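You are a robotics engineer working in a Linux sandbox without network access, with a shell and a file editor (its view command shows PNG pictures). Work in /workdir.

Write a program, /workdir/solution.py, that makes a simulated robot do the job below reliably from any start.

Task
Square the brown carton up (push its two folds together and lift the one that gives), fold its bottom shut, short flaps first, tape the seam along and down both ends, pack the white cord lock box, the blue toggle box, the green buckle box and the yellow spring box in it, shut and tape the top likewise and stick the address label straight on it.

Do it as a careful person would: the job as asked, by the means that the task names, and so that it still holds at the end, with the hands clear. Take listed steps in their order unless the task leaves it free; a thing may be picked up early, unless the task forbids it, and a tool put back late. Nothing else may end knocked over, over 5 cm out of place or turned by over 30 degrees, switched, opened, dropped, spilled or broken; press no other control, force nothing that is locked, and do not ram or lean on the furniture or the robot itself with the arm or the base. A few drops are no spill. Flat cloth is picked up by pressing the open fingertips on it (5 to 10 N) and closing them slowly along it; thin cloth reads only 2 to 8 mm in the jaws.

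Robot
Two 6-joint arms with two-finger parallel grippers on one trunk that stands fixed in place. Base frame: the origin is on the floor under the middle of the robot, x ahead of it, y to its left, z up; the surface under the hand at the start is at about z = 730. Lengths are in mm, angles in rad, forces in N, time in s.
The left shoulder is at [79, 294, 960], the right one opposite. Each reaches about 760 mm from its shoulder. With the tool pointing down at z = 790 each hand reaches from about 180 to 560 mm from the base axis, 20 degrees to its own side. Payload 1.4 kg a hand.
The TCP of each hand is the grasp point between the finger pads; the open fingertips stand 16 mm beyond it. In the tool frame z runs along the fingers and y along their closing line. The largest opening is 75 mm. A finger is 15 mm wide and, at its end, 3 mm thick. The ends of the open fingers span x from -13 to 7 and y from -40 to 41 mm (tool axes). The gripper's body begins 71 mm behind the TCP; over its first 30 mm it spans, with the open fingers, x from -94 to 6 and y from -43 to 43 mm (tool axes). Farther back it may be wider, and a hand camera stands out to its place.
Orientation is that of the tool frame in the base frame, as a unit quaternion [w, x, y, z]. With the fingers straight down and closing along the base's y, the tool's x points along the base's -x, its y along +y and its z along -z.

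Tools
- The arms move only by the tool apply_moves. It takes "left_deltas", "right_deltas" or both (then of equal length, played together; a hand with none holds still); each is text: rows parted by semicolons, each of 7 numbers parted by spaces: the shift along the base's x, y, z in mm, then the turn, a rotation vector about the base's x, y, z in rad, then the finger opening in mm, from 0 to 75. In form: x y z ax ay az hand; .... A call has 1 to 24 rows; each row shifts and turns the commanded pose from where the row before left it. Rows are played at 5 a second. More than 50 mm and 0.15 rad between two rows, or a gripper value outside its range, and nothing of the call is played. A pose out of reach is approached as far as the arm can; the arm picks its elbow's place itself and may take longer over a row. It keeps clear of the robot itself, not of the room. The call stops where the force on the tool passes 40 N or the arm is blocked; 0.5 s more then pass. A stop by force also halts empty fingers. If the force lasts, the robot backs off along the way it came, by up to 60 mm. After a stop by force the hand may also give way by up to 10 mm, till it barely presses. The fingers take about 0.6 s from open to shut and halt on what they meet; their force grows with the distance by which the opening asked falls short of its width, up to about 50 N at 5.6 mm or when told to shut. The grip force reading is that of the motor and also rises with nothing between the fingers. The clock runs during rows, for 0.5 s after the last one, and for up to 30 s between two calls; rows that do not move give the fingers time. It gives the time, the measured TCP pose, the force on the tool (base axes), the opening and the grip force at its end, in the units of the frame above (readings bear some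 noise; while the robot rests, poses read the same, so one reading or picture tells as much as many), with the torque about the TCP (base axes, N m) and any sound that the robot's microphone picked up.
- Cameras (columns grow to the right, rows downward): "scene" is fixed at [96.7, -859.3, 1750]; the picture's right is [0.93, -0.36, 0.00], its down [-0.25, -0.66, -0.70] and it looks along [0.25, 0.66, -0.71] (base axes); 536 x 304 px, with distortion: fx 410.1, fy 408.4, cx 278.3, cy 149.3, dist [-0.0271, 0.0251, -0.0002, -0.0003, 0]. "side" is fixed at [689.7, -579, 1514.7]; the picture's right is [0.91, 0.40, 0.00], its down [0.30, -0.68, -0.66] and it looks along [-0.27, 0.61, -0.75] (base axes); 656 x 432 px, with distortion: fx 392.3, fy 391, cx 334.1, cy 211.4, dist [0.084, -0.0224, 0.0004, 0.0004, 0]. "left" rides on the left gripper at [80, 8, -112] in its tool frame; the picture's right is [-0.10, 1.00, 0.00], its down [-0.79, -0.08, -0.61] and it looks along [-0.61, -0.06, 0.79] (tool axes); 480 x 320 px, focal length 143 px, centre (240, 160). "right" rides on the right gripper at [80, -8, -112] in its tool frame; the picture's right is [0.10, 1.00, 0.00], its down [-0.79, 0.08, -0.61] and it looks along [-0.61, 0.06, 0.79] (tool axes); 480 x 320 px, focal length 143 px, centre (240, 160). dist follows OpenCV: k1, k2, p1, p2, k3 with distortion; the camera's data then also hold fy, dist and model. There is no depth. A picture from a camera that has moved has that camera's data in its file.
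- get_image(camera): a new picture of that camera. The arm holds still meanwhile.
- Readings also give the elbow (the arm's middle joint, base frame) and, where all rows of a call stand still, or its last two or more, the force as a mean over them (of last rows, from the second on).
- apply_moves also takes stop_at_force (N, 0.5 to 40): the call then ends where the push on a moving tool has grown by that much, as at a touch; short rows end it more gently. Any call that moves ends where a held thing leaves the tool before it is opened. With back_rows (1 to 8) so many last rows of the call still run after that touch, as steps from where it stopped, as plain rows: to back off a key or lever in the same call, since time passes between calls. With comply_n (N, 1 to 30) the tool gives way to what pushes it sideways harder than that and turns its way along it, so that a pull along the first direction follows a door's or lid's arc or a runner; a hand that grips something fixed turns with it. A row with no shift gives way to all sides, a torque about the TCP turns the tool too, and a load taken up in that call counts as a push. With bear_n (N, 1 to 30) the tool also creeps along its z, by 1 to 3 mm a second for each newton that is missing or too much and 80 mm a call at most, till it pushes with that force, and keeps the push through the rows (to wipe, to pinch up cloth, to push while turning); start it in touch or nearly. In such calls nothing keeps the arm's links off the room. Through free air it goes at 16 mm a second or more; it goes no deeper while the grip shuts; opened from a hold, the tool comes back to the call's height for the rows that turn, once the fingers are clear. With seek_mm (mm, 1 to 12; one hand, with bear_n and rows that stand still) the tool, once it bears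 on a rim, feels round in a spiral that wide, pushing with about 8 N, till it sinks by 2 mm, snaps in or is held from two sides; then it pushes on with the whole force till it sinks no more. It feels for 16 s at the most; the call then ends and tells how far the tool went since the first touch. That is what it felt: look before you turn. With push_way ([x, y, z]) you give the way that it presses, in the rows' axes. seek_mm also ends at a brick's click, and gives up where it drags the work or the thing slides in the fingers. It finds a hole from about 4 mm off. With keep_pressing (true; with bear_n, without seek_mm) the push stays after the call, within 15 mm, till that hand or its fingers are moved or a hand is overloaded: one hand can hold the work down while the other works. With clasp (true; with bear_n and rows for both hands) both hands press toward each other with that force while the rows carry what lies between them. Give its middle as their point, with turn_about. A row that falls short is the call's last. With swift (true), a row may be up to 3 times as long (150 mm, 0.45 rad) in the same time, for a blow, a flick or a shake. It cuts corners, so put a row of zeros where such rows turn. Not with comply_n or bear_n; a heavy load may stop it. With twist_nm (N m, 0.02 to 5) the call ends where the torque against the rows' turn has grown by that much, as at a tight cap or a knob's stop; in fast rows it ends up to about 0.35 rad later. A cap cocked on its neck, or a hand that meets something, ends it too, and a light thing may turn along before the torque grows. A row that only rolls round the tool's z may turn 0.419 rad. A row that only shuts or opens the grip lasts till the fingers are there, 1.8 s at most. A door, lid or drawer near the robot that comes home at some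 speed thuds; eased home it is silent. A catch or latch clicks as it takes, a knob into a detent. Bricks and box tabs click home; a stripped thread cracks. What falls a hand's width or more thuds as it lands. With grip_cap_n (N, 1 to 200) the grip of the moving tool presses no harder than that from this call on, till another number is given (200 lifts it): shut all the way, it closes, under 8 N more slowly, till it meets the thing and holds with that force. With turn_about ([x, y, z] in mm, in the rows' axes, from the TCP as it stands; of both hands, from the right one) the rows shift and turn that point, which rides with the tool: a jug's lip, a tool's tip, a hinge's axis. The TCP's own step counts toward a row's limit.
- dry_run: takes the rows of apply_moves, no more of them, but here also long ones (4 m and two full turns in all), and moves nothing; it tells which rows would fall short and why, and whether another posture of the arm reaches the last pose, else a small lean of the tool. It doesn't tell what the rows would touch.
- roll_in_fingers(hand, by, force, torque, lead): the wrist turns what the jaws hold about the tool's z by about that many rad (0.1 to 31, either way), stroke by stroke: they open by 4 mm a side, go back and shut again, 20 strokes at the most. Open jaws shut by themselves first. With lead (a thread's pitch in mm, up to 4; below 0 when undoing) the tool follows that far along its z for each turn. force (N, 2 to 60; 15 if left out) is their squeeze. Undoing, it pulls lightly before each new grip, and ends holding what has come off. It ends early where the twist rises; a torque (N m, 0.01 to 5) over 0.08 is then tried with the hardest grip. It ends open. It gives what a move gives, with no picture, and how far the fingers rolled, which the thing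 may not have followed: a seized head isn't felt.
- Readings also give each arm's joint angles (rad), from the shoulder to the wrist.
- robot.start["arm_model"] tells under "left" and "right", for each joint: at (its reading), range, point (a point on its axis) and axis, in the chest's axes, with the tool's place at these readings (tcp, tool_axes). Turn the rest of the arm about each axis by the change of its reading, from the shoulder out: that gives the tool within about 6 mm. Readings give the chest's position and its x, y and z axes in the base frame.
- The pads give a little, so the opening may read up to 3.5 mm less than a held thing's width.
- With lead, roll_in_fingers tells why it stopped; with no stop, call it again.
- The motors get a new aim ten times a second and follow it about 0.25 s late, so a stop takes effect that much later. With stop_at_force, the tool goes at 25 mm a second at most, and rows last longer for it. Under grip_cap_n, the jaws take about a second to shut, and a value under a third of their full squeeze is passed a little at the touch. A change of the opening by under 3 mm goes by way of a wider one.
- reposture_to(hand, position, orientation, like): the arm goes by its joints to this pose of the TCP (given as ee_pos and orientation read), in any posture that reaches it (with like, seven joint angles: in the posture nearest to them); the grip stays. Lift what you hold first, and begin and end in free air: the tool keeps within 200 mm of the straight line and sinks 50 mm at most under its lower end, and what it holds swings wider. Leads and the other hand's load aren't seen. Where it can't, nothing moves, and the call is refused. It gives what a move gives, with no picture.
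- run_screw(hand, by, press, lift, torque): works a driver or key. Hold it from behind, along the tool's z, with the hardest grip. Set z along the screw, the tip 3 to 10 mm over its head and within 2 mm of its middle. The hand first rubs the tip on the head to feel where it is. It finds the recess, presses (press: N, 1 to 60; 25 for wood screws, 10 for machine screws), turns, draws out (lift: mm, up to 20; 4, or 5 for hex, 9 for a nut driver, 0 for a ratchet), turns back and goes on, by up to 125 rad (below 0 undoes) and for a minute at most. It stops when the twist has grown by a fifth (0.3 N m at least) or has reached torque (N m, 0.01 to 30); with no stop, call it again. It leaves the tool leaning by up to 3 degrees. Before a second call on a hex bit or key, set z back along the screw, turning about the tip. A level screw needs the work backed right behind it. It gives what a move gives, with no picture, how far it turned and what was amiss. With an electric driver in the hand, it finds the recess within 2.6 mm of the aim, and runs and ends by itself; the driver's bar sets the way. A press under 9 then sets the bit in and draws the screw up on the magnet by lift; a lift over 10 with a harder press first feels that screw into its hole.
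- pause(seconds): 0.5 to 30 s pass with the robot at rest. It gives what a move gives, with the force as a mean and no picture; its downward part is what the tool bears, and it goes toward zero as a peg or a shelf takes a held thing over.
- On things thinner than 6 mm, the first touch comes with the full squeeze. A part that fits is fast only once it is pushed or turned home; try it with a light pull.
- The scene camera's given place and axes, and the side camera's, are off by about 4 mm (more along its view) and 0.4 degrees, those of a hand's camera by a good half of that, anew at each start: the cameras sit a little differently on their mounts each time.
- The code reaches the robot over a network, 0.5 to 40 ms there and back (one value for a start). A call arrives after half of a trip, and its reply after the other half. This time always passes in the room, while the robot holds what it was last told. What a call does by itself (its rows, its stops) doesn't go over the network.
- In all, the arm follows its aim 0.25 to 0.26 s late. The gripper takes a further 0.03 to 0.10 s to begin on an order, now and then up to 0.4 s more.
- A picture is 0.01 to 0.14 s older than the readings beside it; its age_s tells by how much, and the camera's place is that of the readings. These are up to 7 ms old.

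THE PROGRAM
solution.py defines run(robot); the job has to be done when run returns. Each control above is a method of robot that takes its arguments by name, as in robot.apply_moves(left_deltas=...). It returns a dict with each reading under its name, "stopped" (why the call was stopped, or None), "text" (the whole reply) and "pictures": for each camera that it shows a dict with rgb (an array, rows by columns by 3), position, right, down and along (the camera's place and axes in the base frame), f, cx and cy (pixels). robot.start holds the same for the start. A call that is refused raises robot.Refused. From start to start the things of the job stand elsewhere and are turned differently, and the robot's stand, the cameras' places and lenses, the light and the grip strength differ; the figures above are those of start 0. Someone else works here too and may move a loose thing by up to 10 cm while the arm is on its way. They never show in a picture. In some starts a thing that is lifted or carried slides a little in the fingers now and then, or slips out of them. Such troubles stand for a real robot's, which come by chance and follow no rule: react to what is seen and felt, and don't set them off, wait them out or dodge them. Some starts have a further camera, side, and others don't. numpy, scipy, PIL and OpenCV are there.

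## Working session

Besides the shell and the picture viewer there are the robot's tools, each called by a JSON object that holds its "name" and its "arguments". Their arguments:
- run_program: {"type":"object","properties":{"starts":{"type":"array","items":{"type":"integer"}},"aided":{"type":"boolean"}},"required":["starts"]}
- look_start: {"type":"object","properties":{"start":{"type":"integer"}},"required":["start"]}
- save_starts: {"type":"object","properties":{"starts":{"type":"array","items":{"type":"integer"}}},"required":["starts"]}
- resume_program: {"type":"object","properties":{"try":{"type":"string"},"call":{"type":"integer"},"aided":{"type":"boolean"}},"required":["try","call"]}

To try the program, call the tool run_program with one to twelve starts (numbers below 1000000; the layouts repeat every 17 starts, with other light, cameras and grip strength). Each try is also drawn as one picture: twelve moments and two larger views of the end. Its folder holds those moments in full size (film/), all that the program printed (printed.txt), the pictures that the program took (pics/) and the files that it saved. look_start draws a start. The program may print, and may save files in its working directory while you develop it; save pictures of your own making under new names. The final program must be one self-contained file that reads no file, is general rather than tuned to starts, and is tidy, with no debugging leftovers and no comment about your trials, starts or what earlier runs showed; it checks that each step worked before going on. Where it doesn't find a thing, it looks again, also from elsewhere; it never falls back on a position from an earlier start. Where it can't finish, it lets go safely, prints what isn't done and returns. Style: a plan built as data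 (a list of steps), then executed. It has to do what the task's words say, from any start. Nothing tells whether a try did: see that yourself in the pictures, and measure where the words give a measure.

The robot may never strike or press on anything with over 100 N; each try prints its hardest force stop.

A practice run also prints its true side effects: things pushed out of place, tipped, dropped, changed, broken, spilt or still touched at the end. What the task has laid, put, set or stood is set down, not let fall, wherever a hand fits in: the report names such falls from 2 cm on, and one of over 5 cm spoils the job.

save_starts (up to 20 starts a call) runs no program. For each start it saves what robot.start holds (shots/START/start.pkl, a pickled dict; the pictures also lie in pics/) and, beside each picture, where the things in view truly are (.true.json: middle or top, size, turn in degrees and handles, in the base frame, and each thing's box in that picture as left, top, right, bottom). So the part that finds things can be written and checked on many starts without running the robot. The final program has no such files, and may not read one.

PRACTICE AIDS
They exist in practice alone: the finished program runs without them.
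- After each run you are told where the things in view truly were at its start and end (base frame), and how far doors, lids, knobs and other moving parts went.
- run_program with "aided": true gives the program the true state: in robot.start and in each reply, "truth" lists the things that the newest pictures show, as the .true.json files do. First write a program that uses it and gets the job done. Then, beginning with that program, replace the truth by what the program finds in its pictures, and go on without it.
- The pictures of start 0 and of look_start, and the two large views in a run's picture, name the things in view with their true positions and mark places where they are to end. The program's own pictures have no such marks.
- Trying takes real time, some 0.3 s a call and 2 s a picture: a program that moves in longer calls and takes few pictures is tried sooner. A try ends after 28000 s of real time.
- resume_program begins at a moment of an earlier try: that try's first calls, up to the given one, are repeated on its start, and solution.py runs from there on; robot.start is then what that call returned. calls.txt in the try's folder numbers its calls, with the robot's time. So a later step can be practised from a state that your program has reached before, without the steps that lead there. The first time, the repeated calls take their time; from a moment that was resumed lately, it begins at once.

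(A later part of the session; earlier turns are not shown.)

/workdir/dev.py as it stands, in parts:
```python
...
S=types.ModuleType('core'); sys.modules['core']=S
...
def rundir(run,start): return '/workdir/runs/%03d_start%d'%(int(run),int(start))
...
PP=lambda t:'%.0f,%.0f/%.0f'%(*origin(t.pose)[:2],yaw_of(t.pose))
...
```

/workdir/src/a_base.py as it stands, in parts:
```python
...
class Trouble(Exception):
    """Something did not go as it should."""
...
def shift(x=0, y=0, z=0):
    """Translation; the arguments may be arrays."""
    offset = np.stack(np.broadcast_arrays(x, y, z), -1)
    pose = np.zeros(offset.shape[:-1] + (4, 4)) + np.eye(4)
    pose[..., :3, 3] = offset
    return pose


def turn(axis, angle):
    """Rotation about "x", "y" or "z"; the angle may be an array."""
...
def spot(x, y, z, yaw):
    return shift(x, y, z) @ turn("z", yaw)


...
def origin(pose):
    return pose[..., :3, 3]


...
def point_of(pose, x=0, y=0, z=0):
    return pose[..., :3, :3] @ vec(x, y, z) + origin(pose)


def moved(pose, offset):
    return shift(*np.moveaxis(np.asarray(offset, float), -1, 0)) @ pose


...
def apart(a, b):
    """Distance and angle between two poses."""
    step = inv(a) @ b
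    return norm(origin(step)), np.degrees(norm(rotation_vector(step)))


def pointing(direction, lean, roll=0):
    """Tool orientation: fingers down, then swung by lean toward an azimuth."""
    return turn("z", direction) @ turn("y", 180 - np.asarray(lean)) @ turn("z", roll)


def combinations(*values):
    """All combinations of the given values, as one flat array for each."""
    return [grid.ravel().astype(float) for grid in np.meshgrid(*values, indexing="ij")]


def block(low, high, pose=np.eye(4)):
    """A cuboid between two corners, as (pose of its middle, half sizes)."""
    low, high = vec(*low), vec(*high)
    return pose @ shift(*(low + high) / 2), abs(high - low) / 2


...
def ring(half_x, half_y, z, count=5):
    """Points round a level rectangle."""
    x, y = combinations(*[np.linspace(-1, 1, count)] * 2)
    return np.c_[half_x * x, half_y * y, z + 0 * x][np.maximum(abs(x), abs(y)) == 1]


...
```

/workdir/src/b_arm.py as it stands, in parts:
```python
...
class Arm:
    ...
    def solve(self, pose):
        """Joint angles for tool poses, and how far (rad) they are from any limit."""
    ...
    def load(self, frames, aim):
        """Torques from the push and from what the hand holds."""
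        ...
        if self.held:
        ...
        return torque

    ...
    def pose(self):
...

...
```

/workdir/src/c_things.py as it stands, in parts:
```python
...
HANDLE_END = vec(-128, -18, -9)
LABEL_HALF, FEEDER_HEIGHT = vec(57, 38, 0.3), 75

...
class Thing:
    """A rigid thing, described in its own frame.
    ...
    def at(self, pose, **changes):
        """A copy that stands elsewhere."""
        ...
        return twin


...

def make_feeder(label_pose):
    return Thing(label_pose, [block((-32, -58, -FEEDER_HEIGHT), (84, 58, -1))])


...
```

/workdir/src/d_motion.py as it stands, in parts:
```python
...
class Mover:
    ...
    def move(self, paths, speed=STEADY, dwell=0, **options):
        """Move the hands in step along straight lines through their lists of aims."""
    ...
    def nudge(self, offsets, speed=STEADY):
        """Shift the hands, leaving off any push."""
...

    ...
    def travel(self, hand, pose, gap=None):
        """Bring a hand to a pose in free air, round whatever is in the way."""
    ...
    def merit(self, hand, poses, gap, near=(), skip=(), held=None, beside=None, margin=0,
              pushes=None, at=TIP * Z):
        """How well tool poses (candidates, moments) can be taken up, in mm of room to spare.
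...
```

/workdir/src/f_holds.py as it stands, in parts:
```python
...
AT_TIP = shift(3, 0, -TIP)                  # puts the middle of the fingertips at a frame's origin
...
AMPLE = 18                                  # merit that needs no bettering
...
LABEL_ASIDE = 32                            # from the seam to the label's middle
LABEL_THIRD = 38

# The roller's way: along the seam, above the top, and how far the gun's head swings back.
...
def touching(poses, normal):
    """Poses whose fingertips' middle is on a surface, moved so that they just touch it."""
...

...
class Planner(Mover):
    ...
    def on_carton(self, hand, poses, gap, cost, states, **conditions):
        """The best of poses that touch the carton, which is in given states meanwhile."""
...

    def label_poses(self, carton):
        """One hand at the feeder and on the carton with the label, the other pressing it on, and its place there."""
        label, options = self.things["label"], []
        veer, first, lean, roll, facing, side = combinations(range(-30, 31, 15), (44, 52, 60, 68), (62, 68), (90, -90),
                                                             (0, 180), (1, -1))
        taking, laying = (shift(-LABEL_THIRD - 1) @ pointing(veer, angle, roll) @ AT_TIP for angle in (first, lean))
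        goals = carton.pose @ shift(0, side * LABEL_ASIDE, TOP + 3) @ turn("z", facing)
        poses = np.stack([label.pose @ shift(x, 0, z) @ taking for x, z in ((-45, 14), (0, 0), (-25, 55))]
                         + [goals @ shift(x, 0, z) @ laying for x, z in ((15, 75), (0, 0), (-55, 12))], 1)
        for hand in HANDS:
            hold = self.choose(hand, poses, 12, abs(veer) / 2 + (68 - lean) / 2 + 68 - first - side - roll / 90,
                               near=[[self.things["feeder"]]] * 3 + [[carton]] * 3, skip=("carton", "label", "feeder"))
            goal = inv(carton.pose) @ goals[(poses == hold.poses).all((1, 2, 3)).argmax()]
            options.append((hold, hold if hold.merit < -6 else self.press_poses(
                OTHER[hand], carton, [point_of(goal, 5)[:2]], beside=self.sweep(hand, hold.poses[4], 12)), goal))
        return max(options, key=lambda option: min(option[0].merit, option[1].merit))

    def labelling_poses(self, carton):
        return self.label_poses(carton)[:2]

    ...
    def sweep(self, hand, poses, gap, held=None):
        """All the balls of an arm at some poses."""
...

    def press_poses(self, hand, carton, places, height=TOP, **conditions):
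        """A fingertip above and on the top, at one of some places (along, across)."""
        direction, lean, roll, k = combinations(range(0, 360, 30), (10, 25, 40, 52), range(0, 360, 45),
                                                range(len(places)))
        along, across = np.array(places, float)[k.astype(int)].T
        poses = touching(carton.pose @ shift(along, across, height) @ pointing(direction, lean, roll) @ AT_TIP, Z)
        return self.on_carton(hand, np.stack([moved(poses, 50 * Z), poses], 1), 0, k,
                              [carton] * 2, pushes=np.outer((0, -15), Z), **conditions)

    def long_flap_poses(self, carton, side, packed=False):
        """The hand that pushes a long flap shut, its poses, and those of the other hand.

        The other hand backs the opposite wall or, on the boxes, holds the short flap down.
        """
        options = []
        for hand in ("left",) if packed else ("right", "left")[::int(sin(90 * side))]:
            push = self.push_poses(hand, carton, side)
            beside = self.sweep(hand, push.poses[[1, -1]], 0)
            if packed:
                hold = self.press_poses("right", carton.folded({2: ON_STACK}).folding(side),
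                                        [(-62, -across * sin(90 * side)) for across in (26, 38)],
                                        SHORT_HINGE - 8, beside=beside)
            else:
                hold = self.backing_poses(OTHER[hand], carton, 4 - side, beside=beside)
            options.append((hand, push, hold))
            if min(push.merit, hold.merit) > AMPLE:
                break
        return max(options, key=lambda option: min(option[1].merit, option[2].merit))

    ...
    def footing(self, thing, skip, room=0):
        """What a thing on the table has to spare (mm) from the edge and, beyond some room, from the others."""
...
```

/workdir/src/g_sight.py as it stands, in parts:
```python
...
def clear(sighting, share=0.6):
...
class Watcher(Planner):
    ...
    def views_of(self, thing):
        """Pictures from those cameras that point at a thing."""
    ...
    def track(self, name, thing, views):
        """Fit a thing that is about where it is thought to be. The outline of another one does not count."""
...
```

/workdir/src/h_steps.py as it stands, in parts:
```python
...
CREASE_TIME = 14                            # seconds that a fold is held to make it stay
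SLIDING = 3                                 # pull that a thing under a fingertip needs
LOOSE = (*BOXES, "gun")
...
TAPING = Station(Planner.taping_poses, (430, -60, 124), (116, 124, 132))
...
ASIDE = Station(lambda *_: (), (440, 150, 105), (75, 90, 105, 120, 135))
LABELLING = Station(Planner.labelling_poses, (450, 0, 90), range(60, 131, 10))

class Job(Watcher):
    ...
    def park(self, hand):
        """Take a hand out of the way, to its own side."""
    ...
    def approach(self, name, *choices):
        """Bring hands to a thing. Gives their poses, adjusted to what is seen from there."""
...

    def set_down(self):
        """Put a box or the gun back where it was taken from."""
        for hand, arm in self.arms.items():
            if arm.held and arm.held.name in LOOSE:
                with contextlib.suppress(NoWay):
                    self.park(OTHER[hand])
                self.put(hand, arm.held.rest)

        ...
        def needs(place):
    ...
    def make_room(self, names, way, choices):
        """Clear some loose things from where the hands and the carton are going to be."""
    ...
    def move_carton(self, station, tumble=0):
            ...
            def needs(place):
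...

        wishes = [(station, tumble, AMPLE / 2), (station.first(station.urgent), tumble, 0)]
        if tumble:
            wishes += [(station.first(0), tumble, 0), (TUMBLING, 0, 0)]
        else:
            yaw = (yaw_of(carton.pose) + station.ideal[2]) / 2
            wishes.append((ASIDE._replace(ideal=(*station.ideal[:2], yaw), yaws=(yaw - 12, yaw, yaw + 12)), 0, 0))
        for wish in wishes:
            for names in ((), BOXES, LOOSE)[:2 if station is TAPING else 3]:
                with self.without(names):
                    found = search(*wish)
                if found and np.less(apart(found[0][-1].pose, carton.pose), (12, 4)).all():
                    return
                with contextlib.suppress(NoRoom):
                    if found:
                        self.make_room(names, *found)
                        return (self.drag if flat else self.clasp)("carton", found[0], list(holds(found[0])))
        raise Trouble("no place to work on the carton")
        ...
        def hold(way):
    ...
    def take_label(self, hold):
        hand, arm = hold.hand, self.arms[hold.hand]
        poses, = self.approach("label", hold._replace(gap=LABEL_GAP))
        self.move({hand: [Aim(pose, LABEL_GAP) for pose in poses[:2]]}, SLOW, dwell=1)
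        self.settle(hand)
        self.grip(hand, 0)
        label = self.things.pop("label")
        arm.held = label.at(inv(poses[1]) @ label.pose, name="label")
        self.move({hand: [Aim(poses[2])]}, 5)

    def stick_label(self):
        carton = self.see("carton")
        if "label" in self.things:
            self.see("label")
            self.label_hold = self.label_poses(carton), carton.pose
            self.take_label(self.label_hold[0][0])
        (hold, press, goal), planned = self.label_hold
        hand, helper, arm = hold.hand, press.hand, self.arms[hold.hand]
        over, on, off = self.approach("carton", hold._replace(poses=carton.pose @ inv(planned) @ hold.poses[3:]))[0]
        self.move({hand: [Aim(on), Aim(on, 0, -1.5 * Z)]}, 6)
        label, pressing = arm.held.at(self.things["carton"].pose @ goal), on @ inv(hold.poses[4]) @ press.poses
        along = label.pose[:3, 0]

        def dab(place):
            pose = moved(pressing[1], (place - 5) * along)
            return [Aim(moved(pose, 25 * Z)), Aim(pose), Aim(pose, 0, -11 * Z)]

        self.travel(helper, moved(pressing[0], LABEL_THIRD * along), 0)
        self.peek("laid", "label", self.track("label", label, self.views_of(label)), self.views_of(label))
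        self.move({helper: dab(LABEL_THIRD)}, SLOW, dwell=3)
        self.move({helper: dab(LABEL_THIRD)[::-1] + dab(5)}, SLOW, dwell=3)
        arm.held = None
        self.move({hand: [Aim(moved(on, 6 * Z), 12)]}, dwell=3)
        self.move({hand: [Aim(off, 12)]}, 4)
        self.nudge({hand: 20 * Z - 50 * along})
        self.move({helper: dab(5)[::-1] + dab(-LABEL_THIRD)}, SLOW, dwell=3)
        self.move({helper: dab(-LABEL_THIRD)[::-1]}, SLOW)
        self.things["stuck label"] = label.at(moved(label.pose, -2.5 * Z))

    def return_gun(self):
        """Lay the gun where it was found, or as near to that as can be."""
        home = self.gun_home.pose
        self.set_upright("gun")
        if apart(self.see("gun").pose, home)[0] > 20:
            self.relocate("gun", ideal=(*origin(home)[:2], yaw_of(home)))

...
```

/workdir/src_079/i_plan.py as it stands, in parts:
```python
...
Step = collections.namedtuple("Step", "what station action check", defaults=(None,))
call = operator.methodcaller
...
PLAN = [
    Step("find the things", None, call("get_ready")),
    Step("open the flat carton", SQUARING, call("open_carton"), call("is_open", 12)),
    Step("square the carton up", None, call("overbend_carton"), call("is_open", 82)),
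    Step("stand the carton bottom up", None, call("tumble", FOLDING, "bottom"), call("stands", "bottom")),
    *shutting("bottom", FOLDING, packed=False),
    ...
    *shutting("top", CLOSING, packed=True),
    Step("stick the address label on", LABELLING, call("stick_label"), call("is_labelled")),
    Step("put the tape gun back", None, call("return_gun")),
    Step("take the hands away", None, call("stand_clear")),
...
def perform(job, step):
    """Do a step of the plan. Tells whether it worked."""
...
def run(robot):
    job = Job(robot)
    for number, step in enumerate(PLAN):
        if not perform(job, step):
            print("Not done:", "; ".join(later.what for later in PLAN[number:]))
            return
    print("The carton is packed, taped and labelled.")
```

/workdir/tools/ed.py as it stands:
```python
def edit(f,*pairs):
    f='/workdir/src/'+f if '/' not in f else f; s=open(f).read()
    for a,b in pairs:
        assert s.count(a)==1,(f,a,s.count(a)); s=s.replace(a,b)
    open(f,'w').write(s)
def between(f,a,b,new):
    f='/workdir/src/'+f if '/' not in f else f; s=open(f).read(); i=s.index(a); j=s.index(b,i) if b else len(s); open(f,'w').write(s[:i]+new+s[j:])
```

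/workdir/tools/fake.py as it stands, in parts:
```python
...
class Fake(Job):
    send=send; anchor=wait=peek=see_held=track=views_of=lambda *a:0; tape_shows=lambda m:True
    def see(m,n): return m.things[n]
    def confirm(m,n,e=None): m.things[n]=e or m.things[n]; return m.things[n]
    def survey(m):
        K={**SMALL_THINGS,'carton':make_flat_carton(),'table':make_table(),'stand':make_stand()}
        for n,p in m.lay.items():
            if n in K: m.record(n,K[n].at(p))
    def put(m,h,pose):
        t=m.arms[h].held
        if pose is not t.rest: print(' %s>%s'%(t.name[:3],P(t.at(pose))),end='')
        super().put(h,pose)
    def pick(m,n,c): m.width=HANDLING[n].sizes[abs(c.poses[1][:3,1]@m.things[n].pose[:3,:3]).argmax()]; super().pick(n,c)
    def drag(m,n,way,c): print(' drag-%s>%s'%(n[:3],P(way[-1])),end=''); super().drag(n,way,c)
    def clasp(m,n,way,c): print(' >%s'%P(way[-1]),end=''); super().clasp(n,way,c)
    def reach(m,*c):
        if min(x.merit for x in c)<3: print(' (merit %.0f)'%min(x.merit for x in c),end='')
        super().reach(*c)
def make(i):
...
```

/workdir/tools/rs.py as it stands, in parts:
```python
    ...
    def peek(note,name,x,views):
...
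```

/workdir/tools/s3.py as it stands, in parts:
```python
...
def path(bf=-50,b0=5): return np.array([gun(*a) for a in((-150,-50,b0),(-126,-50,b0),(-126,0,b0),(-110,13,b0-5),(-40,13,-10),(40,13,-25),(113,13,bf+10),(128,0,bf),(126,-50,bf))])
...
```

View /workdir/v/m.png

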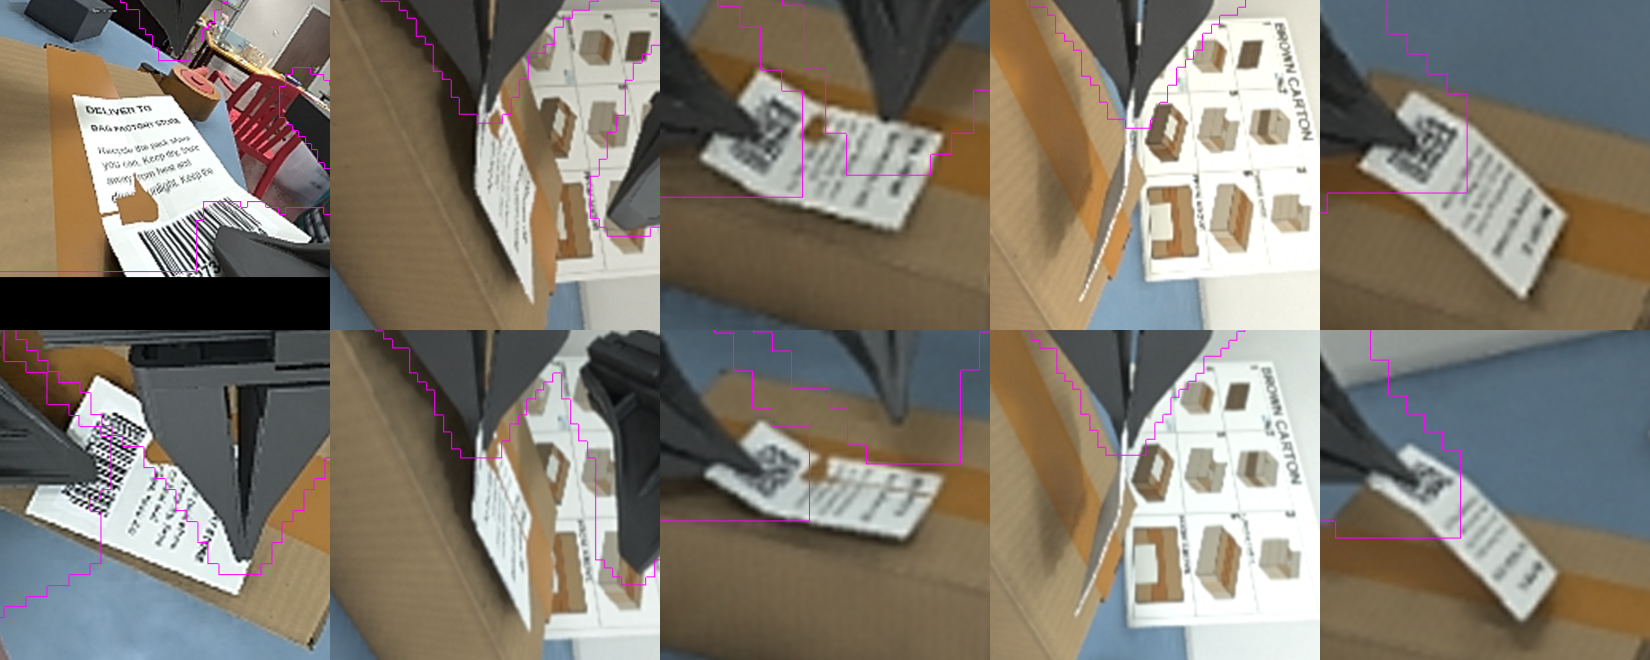

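```bash
cd /workdir && python - <<'E'
import sys; sys.path[:0]=['tools']
from ed import *
edit('c_things.py',
('''LABEL_HALF, FEEDER_HEIGHT = vec(57, 38, 0.3), 75''','''LABEL_HALF, LABEL_THIRD, FEEDER_HEIGHT = vec(57, 38, 0.3), 38, 75'''),
('''def make_feeder(label_pose):''','''def make_laid_label(pose, rise=0):
    """The label on the carton. The third by which it is held rises at some angle."""
    shape = [block(LABEL_HALF * vec(-1 / 3, -1, -1), LABEL_HALF),
             block(LABEL_HALF * vec(-2 / 3, -1, -1), LABEL_HALF * vec(0, 1, 1), shift(-LABEL_THIRD / 2) @ turn("y", rise))]
    return Thing(pose, shape, patches=[(("white", "grey"), shape)], marks=[(("white", "grey"), ring(50, 31, 0))])


def make_feeder(label_pose):'''))
edit('f_holds.py',('''LABEL_THIRD = 38
''',''),
('''beside=self.sweep(hand, hold.poses[4], 12)), goal))''','''beside=self.sweep(hand, hold.poses[4:], 12)), goal))'''))
between('h_steps.py','    def stick_label(self):','    def return_gun(self):','''    def lay_label(self, hand, poses, goal):
        """Lower the label on the carton, again if it does not lie as it should. Gives the poses as corrected."""
        label = make_laid_label(moved(goal, -2.5 * Z), 26)
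        for _ in range(3):
            self.move({hand: [Aim(poses[1]), Aim(poses[1], 0, -1.5 * Z)]}, 6)
            sighting = self.track("stuck label", label, self.views_of(label))
            self.peek("laid", "label", sighting, self.views_of(label))
            if not clear(sighting) or np.less(apart(sighting.thing.pose, label.pose), (8, 2.5)).all():
                return poses
            poses = label.pose @ inv(sighting.thing.pose) @ poses
            self.nudge({hand: 20 * Z}, SLOW)
            self.move({hand: [Aim(moved(poses[1], 20 * Z))]}, SLOW)
        raise Trouble("the label does not lie straight")

    def dab(self, hand, pose):
        """Press with the fingertips at a pose, after rising from where they pressed before."""
        before = self.arms[hand].aim
        rising = [Aim(before.pose), Aim(moved(before.pose, 25 * Z))] if before.force.any() else []
        self.move({hand: [*rising, Aim(moved(pose, 25 * Z)), Aim(pose), Aim(pose, 0, -LABEL_PUSH * Z)]}, SLOW, dwell=3)

    def lift_off(self, hand):
        self.nudge({hand: 0 * Z}, SLOW)
        self.nudge({hand: 45 * Z}, SLOW)

    def stick_label(self):
        """One hand lays the label on, and lets go of it while the other presses it down."""
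        carton = self.see("carton")
        if "label" in self.things:
            self.see("label")
            self.label_hold = self.label_poses(carton), carton.pose
            self.take_label(self.label_hold[0][0])
        (hold, press, goal), planned = self.label_hold
        hand, helper = hold.hand, press.hand
        poses, = self.approach("carton", hold._replace(poses=carton.pose @ inv(planned) @ hold.poses[3:]))
        goal, pressing = self.things["carton"].pose @ goal, self.things["carton"].pose @ inv(planned) @ press.poses
        _, on, off = self.lay_label(hand, poses, goal)
        self.travel(helper, moved(pressing[0], LABEL_THIRD * goal[:3, 0]), 0)
        self.things["stuck label"], self.arms[hand].held = make_laid_label(moved(goal, -2.5 * Z)), None
        try:
            self.dab(helper, moved(pressing[1], (LABEL_THIRD - 5) * goal[:3, 0]))
            self.dab(helper, pressing[1])
        finally:
            self.move({hand: [Aim(moved(on, 6 * Z), 12)]}, dwell=3)
            self.move({hand: [Aim(off, 12)]}, 4)
        self.lift_off(helper)
        self.park(helper)
        self.park(hand)

    def smooth_label(self):
        """Press on each third of the label."""
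        carton, label = self.see("carton"), self.see("stuck label")
        middle = origin(inv(carton.pose) @ label.pose)[:2]
        choice = max((self.press_poses(hand, carton, [middle]) for hand in HANDS), key=operator.attrgetter("merit"))
        poses, = self.approach("carton", choice)
        for place in (-LABEL_THIRD, 0, LABEL_THIRD):
            self.dab(choice.hand, moved(poses[1], place * label.pose[:3, 0]))
        self.lift_off(choice.hand)

''')
edit('h_steps.py',
('''name="label")
''','''name="label", rest=label.pose)
'''),
('''SLIDING = 3 ''','''LABEL_PUSH = 11                             # makes the label stick
SLIDING = 3 '''),
('''    def set_down(self):
        """Put a box or the gun back where it was taken from."""
        for hand, arm in self.arms.items():
            if arm.held and arm.held.name in LOOSE:
''','''    def set_down(self, names=LOOSE):
        """Put what the hands hold of some things back where it was taken from."""
        for hand, arm in self.arms.items():
            if arm.held and arm.held.name in names:
'''))
edit('i_plan.py',
('''    Step("put the tape gun back"''','''    Step("press the address label down", None, call("smooth_label")),
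    Step("put the tape gun back"'''),
('''        if not perform(job, step):
''','''        if not perform(job, step):
            with contextlib.suppress(Exception):
                job.set_down(SMALL_THINGS)
'''))
edit('/workdir/tools/fake.py',('send=send; anchor=wait=peek=see_held=track=views_of=lambda *a:0;','send=send; track=lambda *a:Sighting(None,0,0,9); anchor=wait=peek=see_held=has_moved=views_of=lambda *a:0;'),("def confirm(m,n,e=None): m.things[n]=e or m.things[n]; return m.things[n]","confirm=see"))
E
cat > tools/fs.py <<'E'
"""fs.py run:start:step[:last] ... : dry run from a logged state"""
import sys; sys.path[:0]=['/workdir','/workdir/tools']
from fake import *
def state(r,s,k):
    m=pickle.load(open('%s/step%02d.pk'%(rundir(r,s),int(k)),'rb'))['m']; m.__class__=Fake
    class R: Refused=ZeroDivisionError
    m.robot=R
    for n in SMALL_THINGS:
        if n in m.things: m.things[n]=SMALL_THINGS[n].at(m.things[n].pose)
    return m
if __name__=='__main__':
  S.TRIES=2
  for a in sys.argv[1:]:
    r,s,k,*l=map(int,a.split(':')); m=state(r,s,k); t0=time.time(); print(a,end=':')
    for k in range(k,l[0]+1 if l else len(PLAN)):
        print(' [%d]'%k,end='')
        if not perform(m,PLAN[k]): print('FAILED',k); break
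    print(' cpu %.0f'%(time.time()-t0),flush=True)
E
export OMP_NUM_THREADS=1; (timeout 400 python tools/fs.py 79:4:24 > /tmp/a1.txt 2>&1 & timeout 400 python tools/fs.py 79:6:24 79:16:23 > /tmp/a2.txt 2>&1; wait); cat /tmp/a1.txt /tmp/a2.txt
```

```text
79:4:24: [24] gun>449,-480/14 >449,-45/102 (merit 2) [25] (merit -4) [26] gun>483,-458/0 [27] cpu 224
79:6:24: [24] [25] (merit -4) [26] gun>530,-485/1 [27] cpu 1
79:16:23: [23] [24] gun>419,-480/155 >450,0/90 [25] (merit -4) [26] (merit 2) gun>449,-384/39 [27] cpu 21
```

```bash
cd /workdir && python - <<'E'
import sys; sys.path[:0]=['tools']
from ed import *
edit('c_things.py',('''    return Thing(pose, shape, patches=[(("white", "grey"), shape)]''','''    return Thing(pose, [], patches=[(("white", "grey"), shape)]'''))
E
cat > /tmp/lt.py <<'E'
import sys; sys.path[:0]=['/workdir','/workdir/tools']
from fake import *
for i in range(17):
    m=make(i); m.survey(); label=m.things['label']; m.ignored=('carton',*LOOSE)
    print(i,PP(label),end=': ')
    for hand in HANDS:
      out=[]
      for first in (68,60,52,44,36):
        veer,roll=combinations(range(-45,46,15),(90,-90))
        taking=shift(-LABEL_THIRD - 1) @ pointing(veer, first, roll) @ AT_TIP
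        poses=np.stack([label.pose @ shift(x, 0, z) @ taking for x, z in ((-45, 14), (0, 0), (-25, 55))],1)
        me=m.merit(hand,poses,12,near=[[m.things['feeder']]]*3,skip=('label','feeder')); k=(me-abs(veer)/15).argmax()
        q,sp=m.arms[hand].solve(poses[k])
        out.append((me[k],'%d:%.0f(v%d r%d%s)'%(first,me[k],veer[k],roll[k]/90,'J'*int(120*(sp.min()-.04)<me[k]+.1))))
      if max(out)[0]>-10: print(hand[0],*[o[1] for o in out],end=' | ')
    print()
E
OMP_NUM_THREADS=1 python /tmp/lt.py
```

```text
0 643,-318/-16: r 68:30(v0 r1) 60:30(v0 r-1) 52:30(v0 r-1) 44:30(v0 r-1) 36:30(v0 r-1) | 
1 700,-258/0: r 68:30(v0 r1) 60:30(v0 r1) 52:30(v0 r1) 44:30(v0 r1) 36:30(v0 r1) | 
2 708,203/40: l 68:29(v-15 r1J) 60:30(v-30 r1) 52:30(v-30 r1) 44:30(v-45 r1) 36:26(v-45 r-1J) | 
3 638,-315/37: r 68:30(v0 r1) 60:30(v0 r1) 52:30(v0 r1) 44:30(v0 r1) 36:30(v-15 r1) | 
4 650,-360/0: r 68:30(v0 r1) 60:30(v0 r1) 52:30(v0 r1) 44:30(v0 r1) 36:30(v0 r1) | 
5 799,-244/-26: r 68:30(v15 r1J) 60:24(v15 r1J) 52:13(v15 r1J) 44:-102(v15 r1) 36:-119(v15 r1) | 
6 627,-277/-14: r 68:30(v0 r-1) 60:30(v0 r-1) 52:30(v0 r-1) 44:30(v0 r-1) 36:30(v0 r-1) | 
7 602,-336/36: r 68:30(v0 r1) 60:30(v0 r1) 52:30(v0 r1) 44:30(v0 r1) 36:30(v0 r1) | 
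8 543,-272/-20: l 68:27(v-15 r-1J) 60:19(v-15 r-1J) 52:8(v-15 r-1J) 44:-107(v-15 r-1) 36:-124(v-15 r-1) | r 68:30(v0 r-1) 60:30(v0 r-1) 52:30(v0 r-1) 44:30(v0 r-1) 36:30(v0 r-1) | 
9 683,-300/-1: r 68:30(v0 r1) 60:30(v0 r1) 52:30(v0 r1) 44:30(v0 r1) 36:30(v0 r1) | 
10 690,-239/-16: r 68:30(v0 r-1) 60:30(v0 r-1) 52:30(v0 r-1) 44:30(v0 r-1) 36:30(v15 r1) | 
11 633,-164/-21: l 68:30(v-15 r-1) 60:29(v-30 r1J) 52:17(v0 r-1J) 44:2(v0 r-1J) 36:-115(v0 r-1) | r 68:30(v0 r-1) 60:30(v0 r-1) 52:30(v0 r-1) 44:30(v0 r-1) 36:30(v15 r-1) | 
12 541,-306/1: l 68:6(v-45 r-1J) 60:-102(v-45 r-1) 52:-113(v-45 r-1) 44:-128(v-45 r-1) 36:-145(v-30 r-1) | r 68:30(v-30 r-1) 60:30(v-15 r-1) 52:30(v0 r1) 44:30(v0 r1) 36:30(v0 r1) | 
13 618,-326/-21: r 68:30(v0 r-1) 60:30(v0 r-1) 52:30(v0 r-1) 44:30(v0 r-1) 36:30(v0 r-1) | 
14 745,-164/-25: r 68:30(v30 r1) 60:30(v30 r1) 52:30(v30 r1) 44:22(v30 r1J) 36:4(v30 r1J) | 
15 303,-485/-58: r 68:-7(v-45 r-1) 60:-9(v-45 r-1) 52:-8(v-45 r-1) 44:2(v-45 r-1) 36:12(v-45 r-1) | 
16 710,-310/18: r 68:30(v0 r1) 60:30(v0 r1) 52:30(v0 r1) 44:30(v0 r1) 36:30(v-15 r-1) | 
```

```bash
cd /workdir && cat > /tmp/lt.py <<'E'
import sys; sys.path[:0]=['/workdir','/workdir/tools']
from fs import *
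m=state(79,int(sys.argv[1]),24); c=m.things['carton']; m.ignored=LOOSE
ys=(-180,-90,0,90,180)
for yaw in (20,40,60,80,100,120,140,160):
    print('yaw',yaw,end=': ')
    for x in (390,450,510):
        for y in ys:
            p=c.at(spot(x,y,c.pose[2,3],yaw))
            if m.footing(p,('carton',))<0: print('   .   ',end=''); continue
            h,pr,g=m.label_poses(p); print('%3d/%-2d%s'%(max(h.merit,-9),max(pr.merit,-9),'+' if g[0,0]>0 else '-'),end='')
        print(' |',end='')
    print()
E
OMP_NUM_THREADS=1 python /tmp/lt.py 4
```

```text
yaw 20:    .      .      .      .      .    | 15/-5+ 19/3 + 16/25+ 15/30+ 15/30+ | 23/-8+ 23/6 + 23/5 + 23/28+ 23/28+ |
yaw 40:    .      .      .      .      .    | 23/-4+ 23/4 + 23/24+ 23/30+ 23/30+ | 23/-2+ 23/9 + 23/30+ 23/30+ 23/30+ |
yaw 60:  23/0 + 23/17+ 23/30+ 23/30+ 23/30+ | 23/3 + 23/29+ 23/30+ 23/30+ 23/30+ | 23/-3+ 23/10+ 23/30+ 23/30+ 23/30+ |
yaw 80:  23/13+ 23/30+ 23/30+ 23/30+ 23/30+ | 23/5 + 23/30+ 23/30+ 23/30+ 23/30+ | 23/-1+ 23/8 + 23/30+ 23/30+ 23/30+ |
yaw 100:  23/12+ 23/30+ 23/30+ 23/30+ 23/30+ | 13/0 + 23/20+ 23/30+ 23/30+ 18/30+ | 16/-3+ 23/6 + 23/30+ 23/30+ 20/30+ |
yaw 120:  15/-9- 16/30+ 23/30+ 23/30+ 23/30+ | 23/-9- 16/17+ 16/30+ 16/30+ 16/30+ | 23/-9-  5/-9-  7/30+ 11/30+  2/30+ |
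yaw 140:    .      .      .      .      .    | 23/-9- 23/1 -  3/5 -  1/20- -9/-9+ | 23/-9- 23/-9- 17/1 -  5/10- -9/-9- |
yaw 160:  -9/-9- -9/-9- -9/-9- -9/-9- -9/-9- | 21/-9- 21/9 - 20/21-  0/14- -6/-6- | 23/-9- 23/-9- 23/-5- 23/1 -  5/18- |
```

```bash
cd /workdir && cat > /tmp/lt.py <<'E'
import sys; sys.path[:0]=['/workdir','/workdir/tools']
from fs import *
bp=Fake.best_place
def best(m,places,needs,least=0):
    t=time.time(); r=bp(m,places,needs,least); print('\n  search',sys._getframe(1).f_code.co_name,len(m.ignored),least,r and (P(r),[round(c.merit) for c in needs(r)]),'%.0fs'%(time.time()-t),end=''); return r
Fake.best_place=best
a=list(map(int,sys.argv[1].split(':')))
if len(a)==3: m=state(*a)
else:
    m=pickle.load(open('/tmp/f%d_%d.pk'%tuple(a),'rb'))
    class R: Refused=ZeroDivisionError
    m.robot=R
S.TRIES=1; perform(m,PLAN[a[-1]])
E
cp /tmp/lt.py tools/why.py; OMP_NUM_THREADS=1 timeout 500 python -u tools/why.py 79:4:24
```

```text
  search search 0 9.0 None 10s
  search search 4 9.0 None 10s
  search search 5 9.0 ('449,0/80', [23, 30, 30, 23]) 1s
  search relocate 0 0 None 5s
  search search 0 0 None 68s
  search search 4 0 None 67s
  search search 5 0 ('449,0/80', [23, 30, 30, 23]) 1s
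  search relocate 0 0 None 3s
  search search 0 0 None 16s
  search search 4 0 None 19s
  search search 5 0 ('449,-45/102', [30, 2]) 6s
  search relocate 0 0 ('449,-480/14', [29]) 1s gun>449,-480/14 >449,-45/102 (merit 2)
```

```bash
cd /workdir && python - <<'E'
import sys; sys.path[:0]=['tools']
from ed import *
edit('f_holds.py',('''    def label_poses(self, carton):''','''    def label_poses(self, carton, skip=()):'''),
('''                               near=[[self.things["feeder"]]] * 3 + [[carton]] * 3, skip=("carton", "label", "feeder"))''','''                               near=[[self.things["feeder"]]] * 3 + [[carton]] * 3,
                               skip=("carton", "label", "feeder", *skip))'''),
('''        return self.label_poses(carton)[:2]''','''        return self.label_poses(carton, ("gun",))[:2]'''))
edit('h_steps.py',('''            self.see("label")
''','''            self.see("label")
            if self.label_poses(carton)[0].merit < AMPLE / 2:
                with contextlib.suppress(NoRoom):
                    self.make_room(LOOSE, [], self.labelling_poses(carton))
'''),
('''            for names in ((), BOXES, LOOSE)[:2 if station is TAPING else 3]:
''','''            for names in [(), BOXES][:1 + (len(self.packed) < len(BOXES))] + [LOOSE] * (station is not TAPING):
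'''),
('''(450, 0, 90), range(60, 131, 10))''','''(430, 60, 90), range(60, 121, 10))'''))
edit('i_plan.py',('''    Step("stick the address label on"''','''    Step("put the tape gun back", LABELLING, call("return_gun")),
    Step("stick the address label on"'''),('''    Step("put the tape gun back", None,''','''    Step("leave the tape gun where it was", None,'''))
E
export OMP_NUM_THREADS=1; (timeout 400 python tools/fs.py 79:4:24 > /tmp/a1.txt 2>&1 & timeout 400 python tools/fs.py 79:6:24 79:16:23 > /tmp/a2.txt 2>&1; wait); cat /tmp/a1.txt /tmp/a2.txt; (T=280 tools/all.sh 0 1 3 4 5 6 7 8 9 10 11 12 13 14 16 > /tmp/all.txt 2>&1 &) ; sleep 480; cat /tmp/all.txt
```

```text
79:4:24: [24] gun>419,-435/34 >429,59/102 (merit 2) gun>483,-458/0 [25] gun>360,-390/75 [26] [27] gun>483,-458/0 [28] cpu 97
79:6:24: [24] >429,60/70 gun>530,-485/1 [25] [26] [27] [28] cpu 5
79:16:23: [23] [24] gun>389,-434/135 >430,60/90 (merit 0) gun>479,-384/39 [25] gun>389,-389/75 [26] [27] gun>479,-339/0 [28] cpu 11
LAYOUT 0: [0] whi>380,420/0 gre>320,330/-24 drag-car>390,-44/90 >370,35/100 [5] gun>390,-389/55 >430,-59/123 >460,0/45 >440,-45/-44 [10] >425,-19/89 >425,-20/90 >405,60/100 [15] yel>410,374/0 [20] >430,-59/124 >490,0/40 >470,-45/-52 gun>421,-348/-5 [25]stick the address label on: the left arm does not reach
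stick the address label on: the left arm does not reach
FAILED 25
 cpu 27 sim 1004
LAYOUT 1: [0] drag-car>420,-90/90 >430,80/100 [5] gun>420,-345/55 >430,-60/116 >460,0/44 >439,-44/-44 [10] >425,-19/89 >455,-20/90 >435,60/100 whi>440,330/0 blu>440,330/0 [15] yel>380,420/0 [20] >460,-14/124 >490,0/45 >469,-44/-52 gun>533,-358/0 [25] gun>419,-300/-85stick the address label on: the left arm does not reach
stick the address label on: the left arm does not reach
FAILED 25
 cpu 34 sim 1044
LAYOUT 3: [0] drag-car>420,-135/90 >400,35/100 [5] gun>390,-390/75 >430,-59/123 >460,0/45 >440,-45/-44 [10] >425,-19/89 >425,-20/90 >375,15/100 [15] yel>380,420/0 [20] >430,-59/124 >459,-44/52 gun>390,-435/35 >440,-45/-44 {22: 11s} >430,60/89 [25] cpu 33 sim 998
LAYOUT 4: [0] drag-car>420,-135/90 >400,35/100 [5] gun>390,-390/75 >430,-59/124 >460,0/45 >439,-44/-44 [10] >425,-19/89 >425,-20/90 >375,60/100 [15] gre>410,285/50 [20] >430,-59/124 >489,0/40 >469,-44/-52 >430,60/79 gun>484,-459/0 [25] gun>359,-390/75 gun>484,-459/0 cpu 28 sim 1052
LAYOUT 5: [0] whi>410,420/0 drag-car>420,-90/90 >430,80/100 [5] gun>419,-390/55 >460,-60/123 >459,0/52 >470,-45/-52 [10] >425,-20/90 >455,-20/90 >435,60/100 [15] drag-gre>554,274/33 gre>410,375/0 yel>410,330/0 [20] >460,-59/124 >490,0/45 >469,-44/-52 gun>534,-372/-7 [25]stick the address label on: the left arm does not reach
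stick the address label on: the left arm does not reach
FAILED 25
 cpu 40 sim 1042
LAYOUT 6: [0] drag-car>420,-134/89 >400,35/100 [5] gun>390,-390/75 >430,-59/124 >460,0/44 >439,-44/-44 [10] >425,-19/89 >425,-20/90 >405,60/100 whi>440,285/0 [15] yel>440,375/0 [20] >430,-59/116 >460,0/52 >470,0/-51 gun>529,-486/2 [25] cpu 29 sim 1014
LAYOUT 7: [0] drag-car>420,-90/90 >400,35/99 [5] gun>390,-390/75 >430,-60/124 >430,-45/40 >439,-45/-52 [10] >424,-20/90 >425,-20/90 >405,60/100 drag-whi>483,254/30 whi>320,240/25 [15] drag-gre>544,153/61 drag-gre>524,241/61 (merit 2) gre>320,329/74 [20] >430,-59/124 >490,0/40 >470,-45/-52 >430,60/79 gun>486,-483/-8 [25] cpu 41 sim 1066
LAYOUT 8: [0] drag-car>390,-89/80 >369,34/100 [5] gun>360,-344/75 >429,-60/132 >429,-44/52 >380,-45/-59 [10] >425,-19/90 >425,25/90 >405,60/100 [15] gre>380,419/0 (merit 1) yel>320,240/75 [20] >430,-14/131 >459,-44/52 >470,-44/-44 {22: 20s} >430,60/69 gun>513,-481/1 {24: 31s} [25] gun>513,-481/1 cpu 95 sim 1065
LAYOUT 9: [0] drag-car>420,-135/80 >400,-9/100 [5] gun>390,-390/75 >430,-59/124 >459,0/45 >439,-44/-44 [10] >425,-19/89 >425,-20/90 >375,15/100 blu>320,330/25 [15] [20] >430,-59/124 >459,-44/52 >470,-45/-52 gun>436,-411/-18 [25]stick the address label on: the left arm does not reach
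stick the address label on: the left arm does not reach
FAILED 25
 cpu 35 sim 959
LAYOUT 10: [0] drag-car>449,-135/90 >490,-55/85 {3: 16s} >460,-10/85 {4: 12s} [5] >490,-100/70 {5: 14s} gun>480,-389/55 >490,-60/124 >520,-45/44 >500,-45/-52 [10] >455,-20/89 whi>590,240/0 >515,70/90 >495,60/100 (merit 2) {12: 20s} >465,105/100 whi>530,420/75 [15] drag-gre>643,246/-97 (merit 3) gre>440,419/0 yel>440,420/0 [20] >490,-60/116 >520,0/45 >500,0/-44 >460,60/89 gun>563,-418/-3 [25] cpu 105 sim 1152
LAYOUT 11: [0] drag-car>420,-90/90 >400,35/100 [5] gun>390,-345/55 >430,-59/124 >460,0/44 >439,-44/-44 [10] >425,-19/89 >425,-20/90 >405,60/100 whi>530,330/0 blu>350,420/-50 [15] [20] >400,-59/132 >460,0/88 >460,0/40 >440,89/-44 {22: 64s} >429,59/89 gun>576,-364/0 [25] cpu 95 sim 1044
LAYOUT 12: [0] gre>470,375/0 drag-car>390,-90/80 >370,34/100 [5] gun>389,-345/75 >430,-60/116 >460,0/45 >439,-44/-44 [10] >425,-19/89 >425,-20/90 >405,60/100 blu>320,330/25 [15] [20] >430,-14/124 >460,-45/52 >470,-45/-52 >430,59/79 gun>375,-451/0 [25] gun>375,-451/0 cpu 49 sim 1040
LAYOUT 13: [0] drag-car>420,-90/80 >370,35/100 [5] gun>390,-389/75 >430,-60/124 >460,0/45 >439,-44/-44 [10] >425,-19/89 >425,-20/90 >375,15/100 whi>319,239/25 [15] yel>380,375/0 [20] >430,-59/124 >459,-44/52 >470,-45/-52 gun>366,-429/7 [25]stick the address label on: the left arm does not reach
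stick the address label on: the left arm does not reach
FAILED 25
 cpu 38 sim 981
LAYOUT 14: [0] drag-car>480,-90/99 >459,-9/85 {3: 12s} [5] >490,35/130 {5: 12s} gun>480,-299/75 >490,0/45 >500,0/-44 [10] >515,-20/79 >515,69/90 >465,15/100 (merit 3) {12: 21s} whi>440,329/0 >465,105/100 blu>439,330/0 [15] yel>440,420/0 [20] >490,30/116 >520,0/45 >500,0/-44 gun>540,-390/14 >460,60/89 gun>591,-356/-8 [25] cpu 101 sim 1090
LAYOUT 16: [0] drag-car>390,-45/90 >370,35/100 [5] gun>420,-435/75 >430,-60/124 >460,0/44 >439,-44/-44 [10] >425,-19/89 >425,-20/90 >405,60/100 whi>530,285/0 blu>530,239/-75 [15] drag-gre>542,237/28 gre>500,239/0 [20] >430,-59/124 >490,0/40 >470,-45/-52 >429,60/80 gun>480,-345/-1 [25] cpu 35 sim 1078
```

```bash
cd /workdir && python - <<'E'
import sys; sys.path[:0]=['tools']
from ed import *
edit('i_plan.py',('''    Step("put the tape gun back", LABELLING, call("return_gun")),
''',''),('''"leave the tape gun where it was"''','''"put the tape gun back"'''))
between('f_holds.py','    def press_poses(','    def long_flap_poses(','''    def press_poses(self, hand, carton, places, height=TOP, repeats=(0,), **conditions):
        """A fingertip above and on the top, at one of some places (along, across), repeated at steps along the seam."""
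        direction, lean, roll, k = combinations(range(0, 360, 30), (10, 25, 40, 52), range(0, 360, 45),
                                                range(len(places)))
        along, across = np.array(places, float)[k.astype(int)].T
        poses = [touching(carton.pose @ shift(along + step, across, height) @ pointing(direction, lean, roll) @ AT_TIP, Z)
                 for step in repeats]
        return self.on_carton(hand, np.stack([moved(poses[0], 50 * Z), *poses], 1), 0, k, [carton] * (1 + len(poses)),
                              pushes=np.outer([0] + [-15] * len(poses), Z), **conditions)

''')
edit('f_holds.py',('''            options.append((hold, hold if hold.merit < -6 else self.press_poses(
                OTHER[hand], carton, [point_of(goal, 5)[:2]], beside=self.sweep(hand, hold.poses[4:], 12)), goal))''',
'''            options.append((hold, hold if hold.merit < -6 else self.press_poses(
                OTHER[hand], carton, [origin(goal)[:2]], repeats=goal[0, 0] * vec(LABEL_THIRD, 5),
                beside=self.sweep(hand, hold.poses[4:], 12)), goal))'''))
edit('h_steps.py',('''        self.travel(helper, moved(pressing[0], LABEL_THIRD * goal[:3, 0]), 0)''','''        self.travel(helper, pressing[0], 0)'''),
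('''            self.dab(helper, moved(pressing[1], (LABEL_THIRD - 5) * goal[:3, 0]))
            self.dab(helper, pressing[1])
''','''            self.dab(helper, pressing[1:])
'''),
('''        choice = max((self.press_poses(hand, carton, [middle]) for hand in HANDS), key=operator.attrgetter("merit"))
        poses, = self.approach("carton", choice)
        for place in (-LABEL_THIRD, 0, LABEL_THIRD):
            self.dab(choice.hand, moved(poses[1], place * label.pose[:3, 0]))
''','''        choice = max((self.press_poses(hand, carton, [middle], repeats=LABEL_THIRD * vec(-1, 0, 1)) for hand in HANDS),
                     key=operator.attrgetter("merit"))
        self.dab(choice.hand, self.approach("carton", choice)[0][1:])
'''),
('''            if self.label_poses(carton)[0].merit < AMPLE / 2:''','''            if self.label_poses(carton)[0].merit < 4:'''))
between('h_steps.py','    def dab(','    def lift_off(','''    def dab(self, hand, poses):
        """Press with the fingertips at one pose after the other, and go on pressing at the last."""
        rising = []
        for pose in poses:
            down = [Aim(moved(pose, 25 * Z)), Aim(pose)]
            self.move({hand: [*rising, *down, Aim(pose, 0, -LABEL_PUSH * Z)]}, SLOW, dwell=3)
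            rising = down[::-1]

''')
E
T=280 tools/all.sh 0 1 5 9 13 2 15 | cut -c1-60,200-; OMP_NUM_THREADS=1 timeout 200 python tools/fs.py 79:4:24; cat tools/ask.py
```

```text
LAYOUT 0: [0] whi>380,420/0 gre>320,330/-24 drag-car>390,-4430,-59/124 >490,0/40 >470,-45/-52 >430,60/79 [25] gun>421,-348/-5 cpu 34 sim 1037
LAYOUT 1: [0] drag-car>420,-90/90 >430,80/100 [5] gun>420,-3,-14/124 >490,0/45 >469,-44/-52 >430,60/79 [25] gun>533,-358/0 cpu 38 sim 1056
LAYOUT 5: [0] whi>410,420/0 drag-car>420,-90/90 >430,80/100 >410,330/0 [20] >460,-59/124 >490,0/45 >469,-44/-52 >430,60/79 [25] gun>534,-372/-7 cpu 41 sim 1082
LAYOUT 9: [0] drag-car>420,-135/80 >400,-9/100 [5] gun>390,--45/-52 >430,60/79 [25] gun>436,-411/-18 cpu 33 sim 992
LAYOUT 13: [0] drag-car>420,-90/80 >370,35/100 [5] gun>390,-9,-44/52 >470,-45/-52 >430,60/79 [25] gun>366,-429/7 cpu 36 sim 1016
LAYOUT 2: [0] drag-car>480,90/128 drag-car>450,134/121open t
open the flat carton: the carton does not get to its place
FAILED 1
 cpu 107 sim 54
LAYOUT 15: [0] drag-car>330,-180/67 drag-car>330,-180/78 dra
open the flat carton: the carton does not get to its place
FAILED 1
 cpu 111 sim 58
79:4:24: [24] gun>419,-435/34 >429,59/102 (merit 2) gun>360,-389/75 [25] [26] gun>483,-458/0 [27] cpu 123
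"""dry test of setting fallen things upright"""
import sys; sys.path[:0]=['/workdir','/workdir/tools']
from fake import *
def see(m,n):
    t=m.things[n]
    if t.shaken:
        F=max(t.falls,key=lambda f:f[2,:3]@t.pose[2,:3]); d=t.pose@inv(F); m.things[n]=t.at(spot(*origin(t.pose)[:2],TABLE,yaw_of(d))@F,shaken=F[2,2]<.9)
    return m.things[n]
Fake.see=see
import io
for n,xy in (('gun',(450,-330)),(BOXES[1],(420,230))):
  for k,F in list(enumerate(SMALL_THINGS[n].falls))[1:]:
    out=[]
    for yaw in range(-30,180,40):
        m=pickle.load(open('/tmp/f0_7.pk','rb')); m.robot=make(0).robot
        for b in BOXES: m.things.pop(b)
        m.things['gun']=SMALL_THINGS['gun'].at(m.things['gun'].pose)
        m.things[n]=SMALL_THINGS[n].at(spot(*xy,TABLE,yaw)@F,shaken=True); t0=time.time()
        with contextlib.redirect_stdout(io.StringIO()) as f:
            try: m.stand_clear(); m.set_upright(n); r='ok'
            except Trouble as e: r=str(e)[:12]
        out.append('%s%s %.0fs'%(r,'D'*f.getvalue().count('drag'),time.time()-t0))
    print(n[:3],k,out,flush=True)
```

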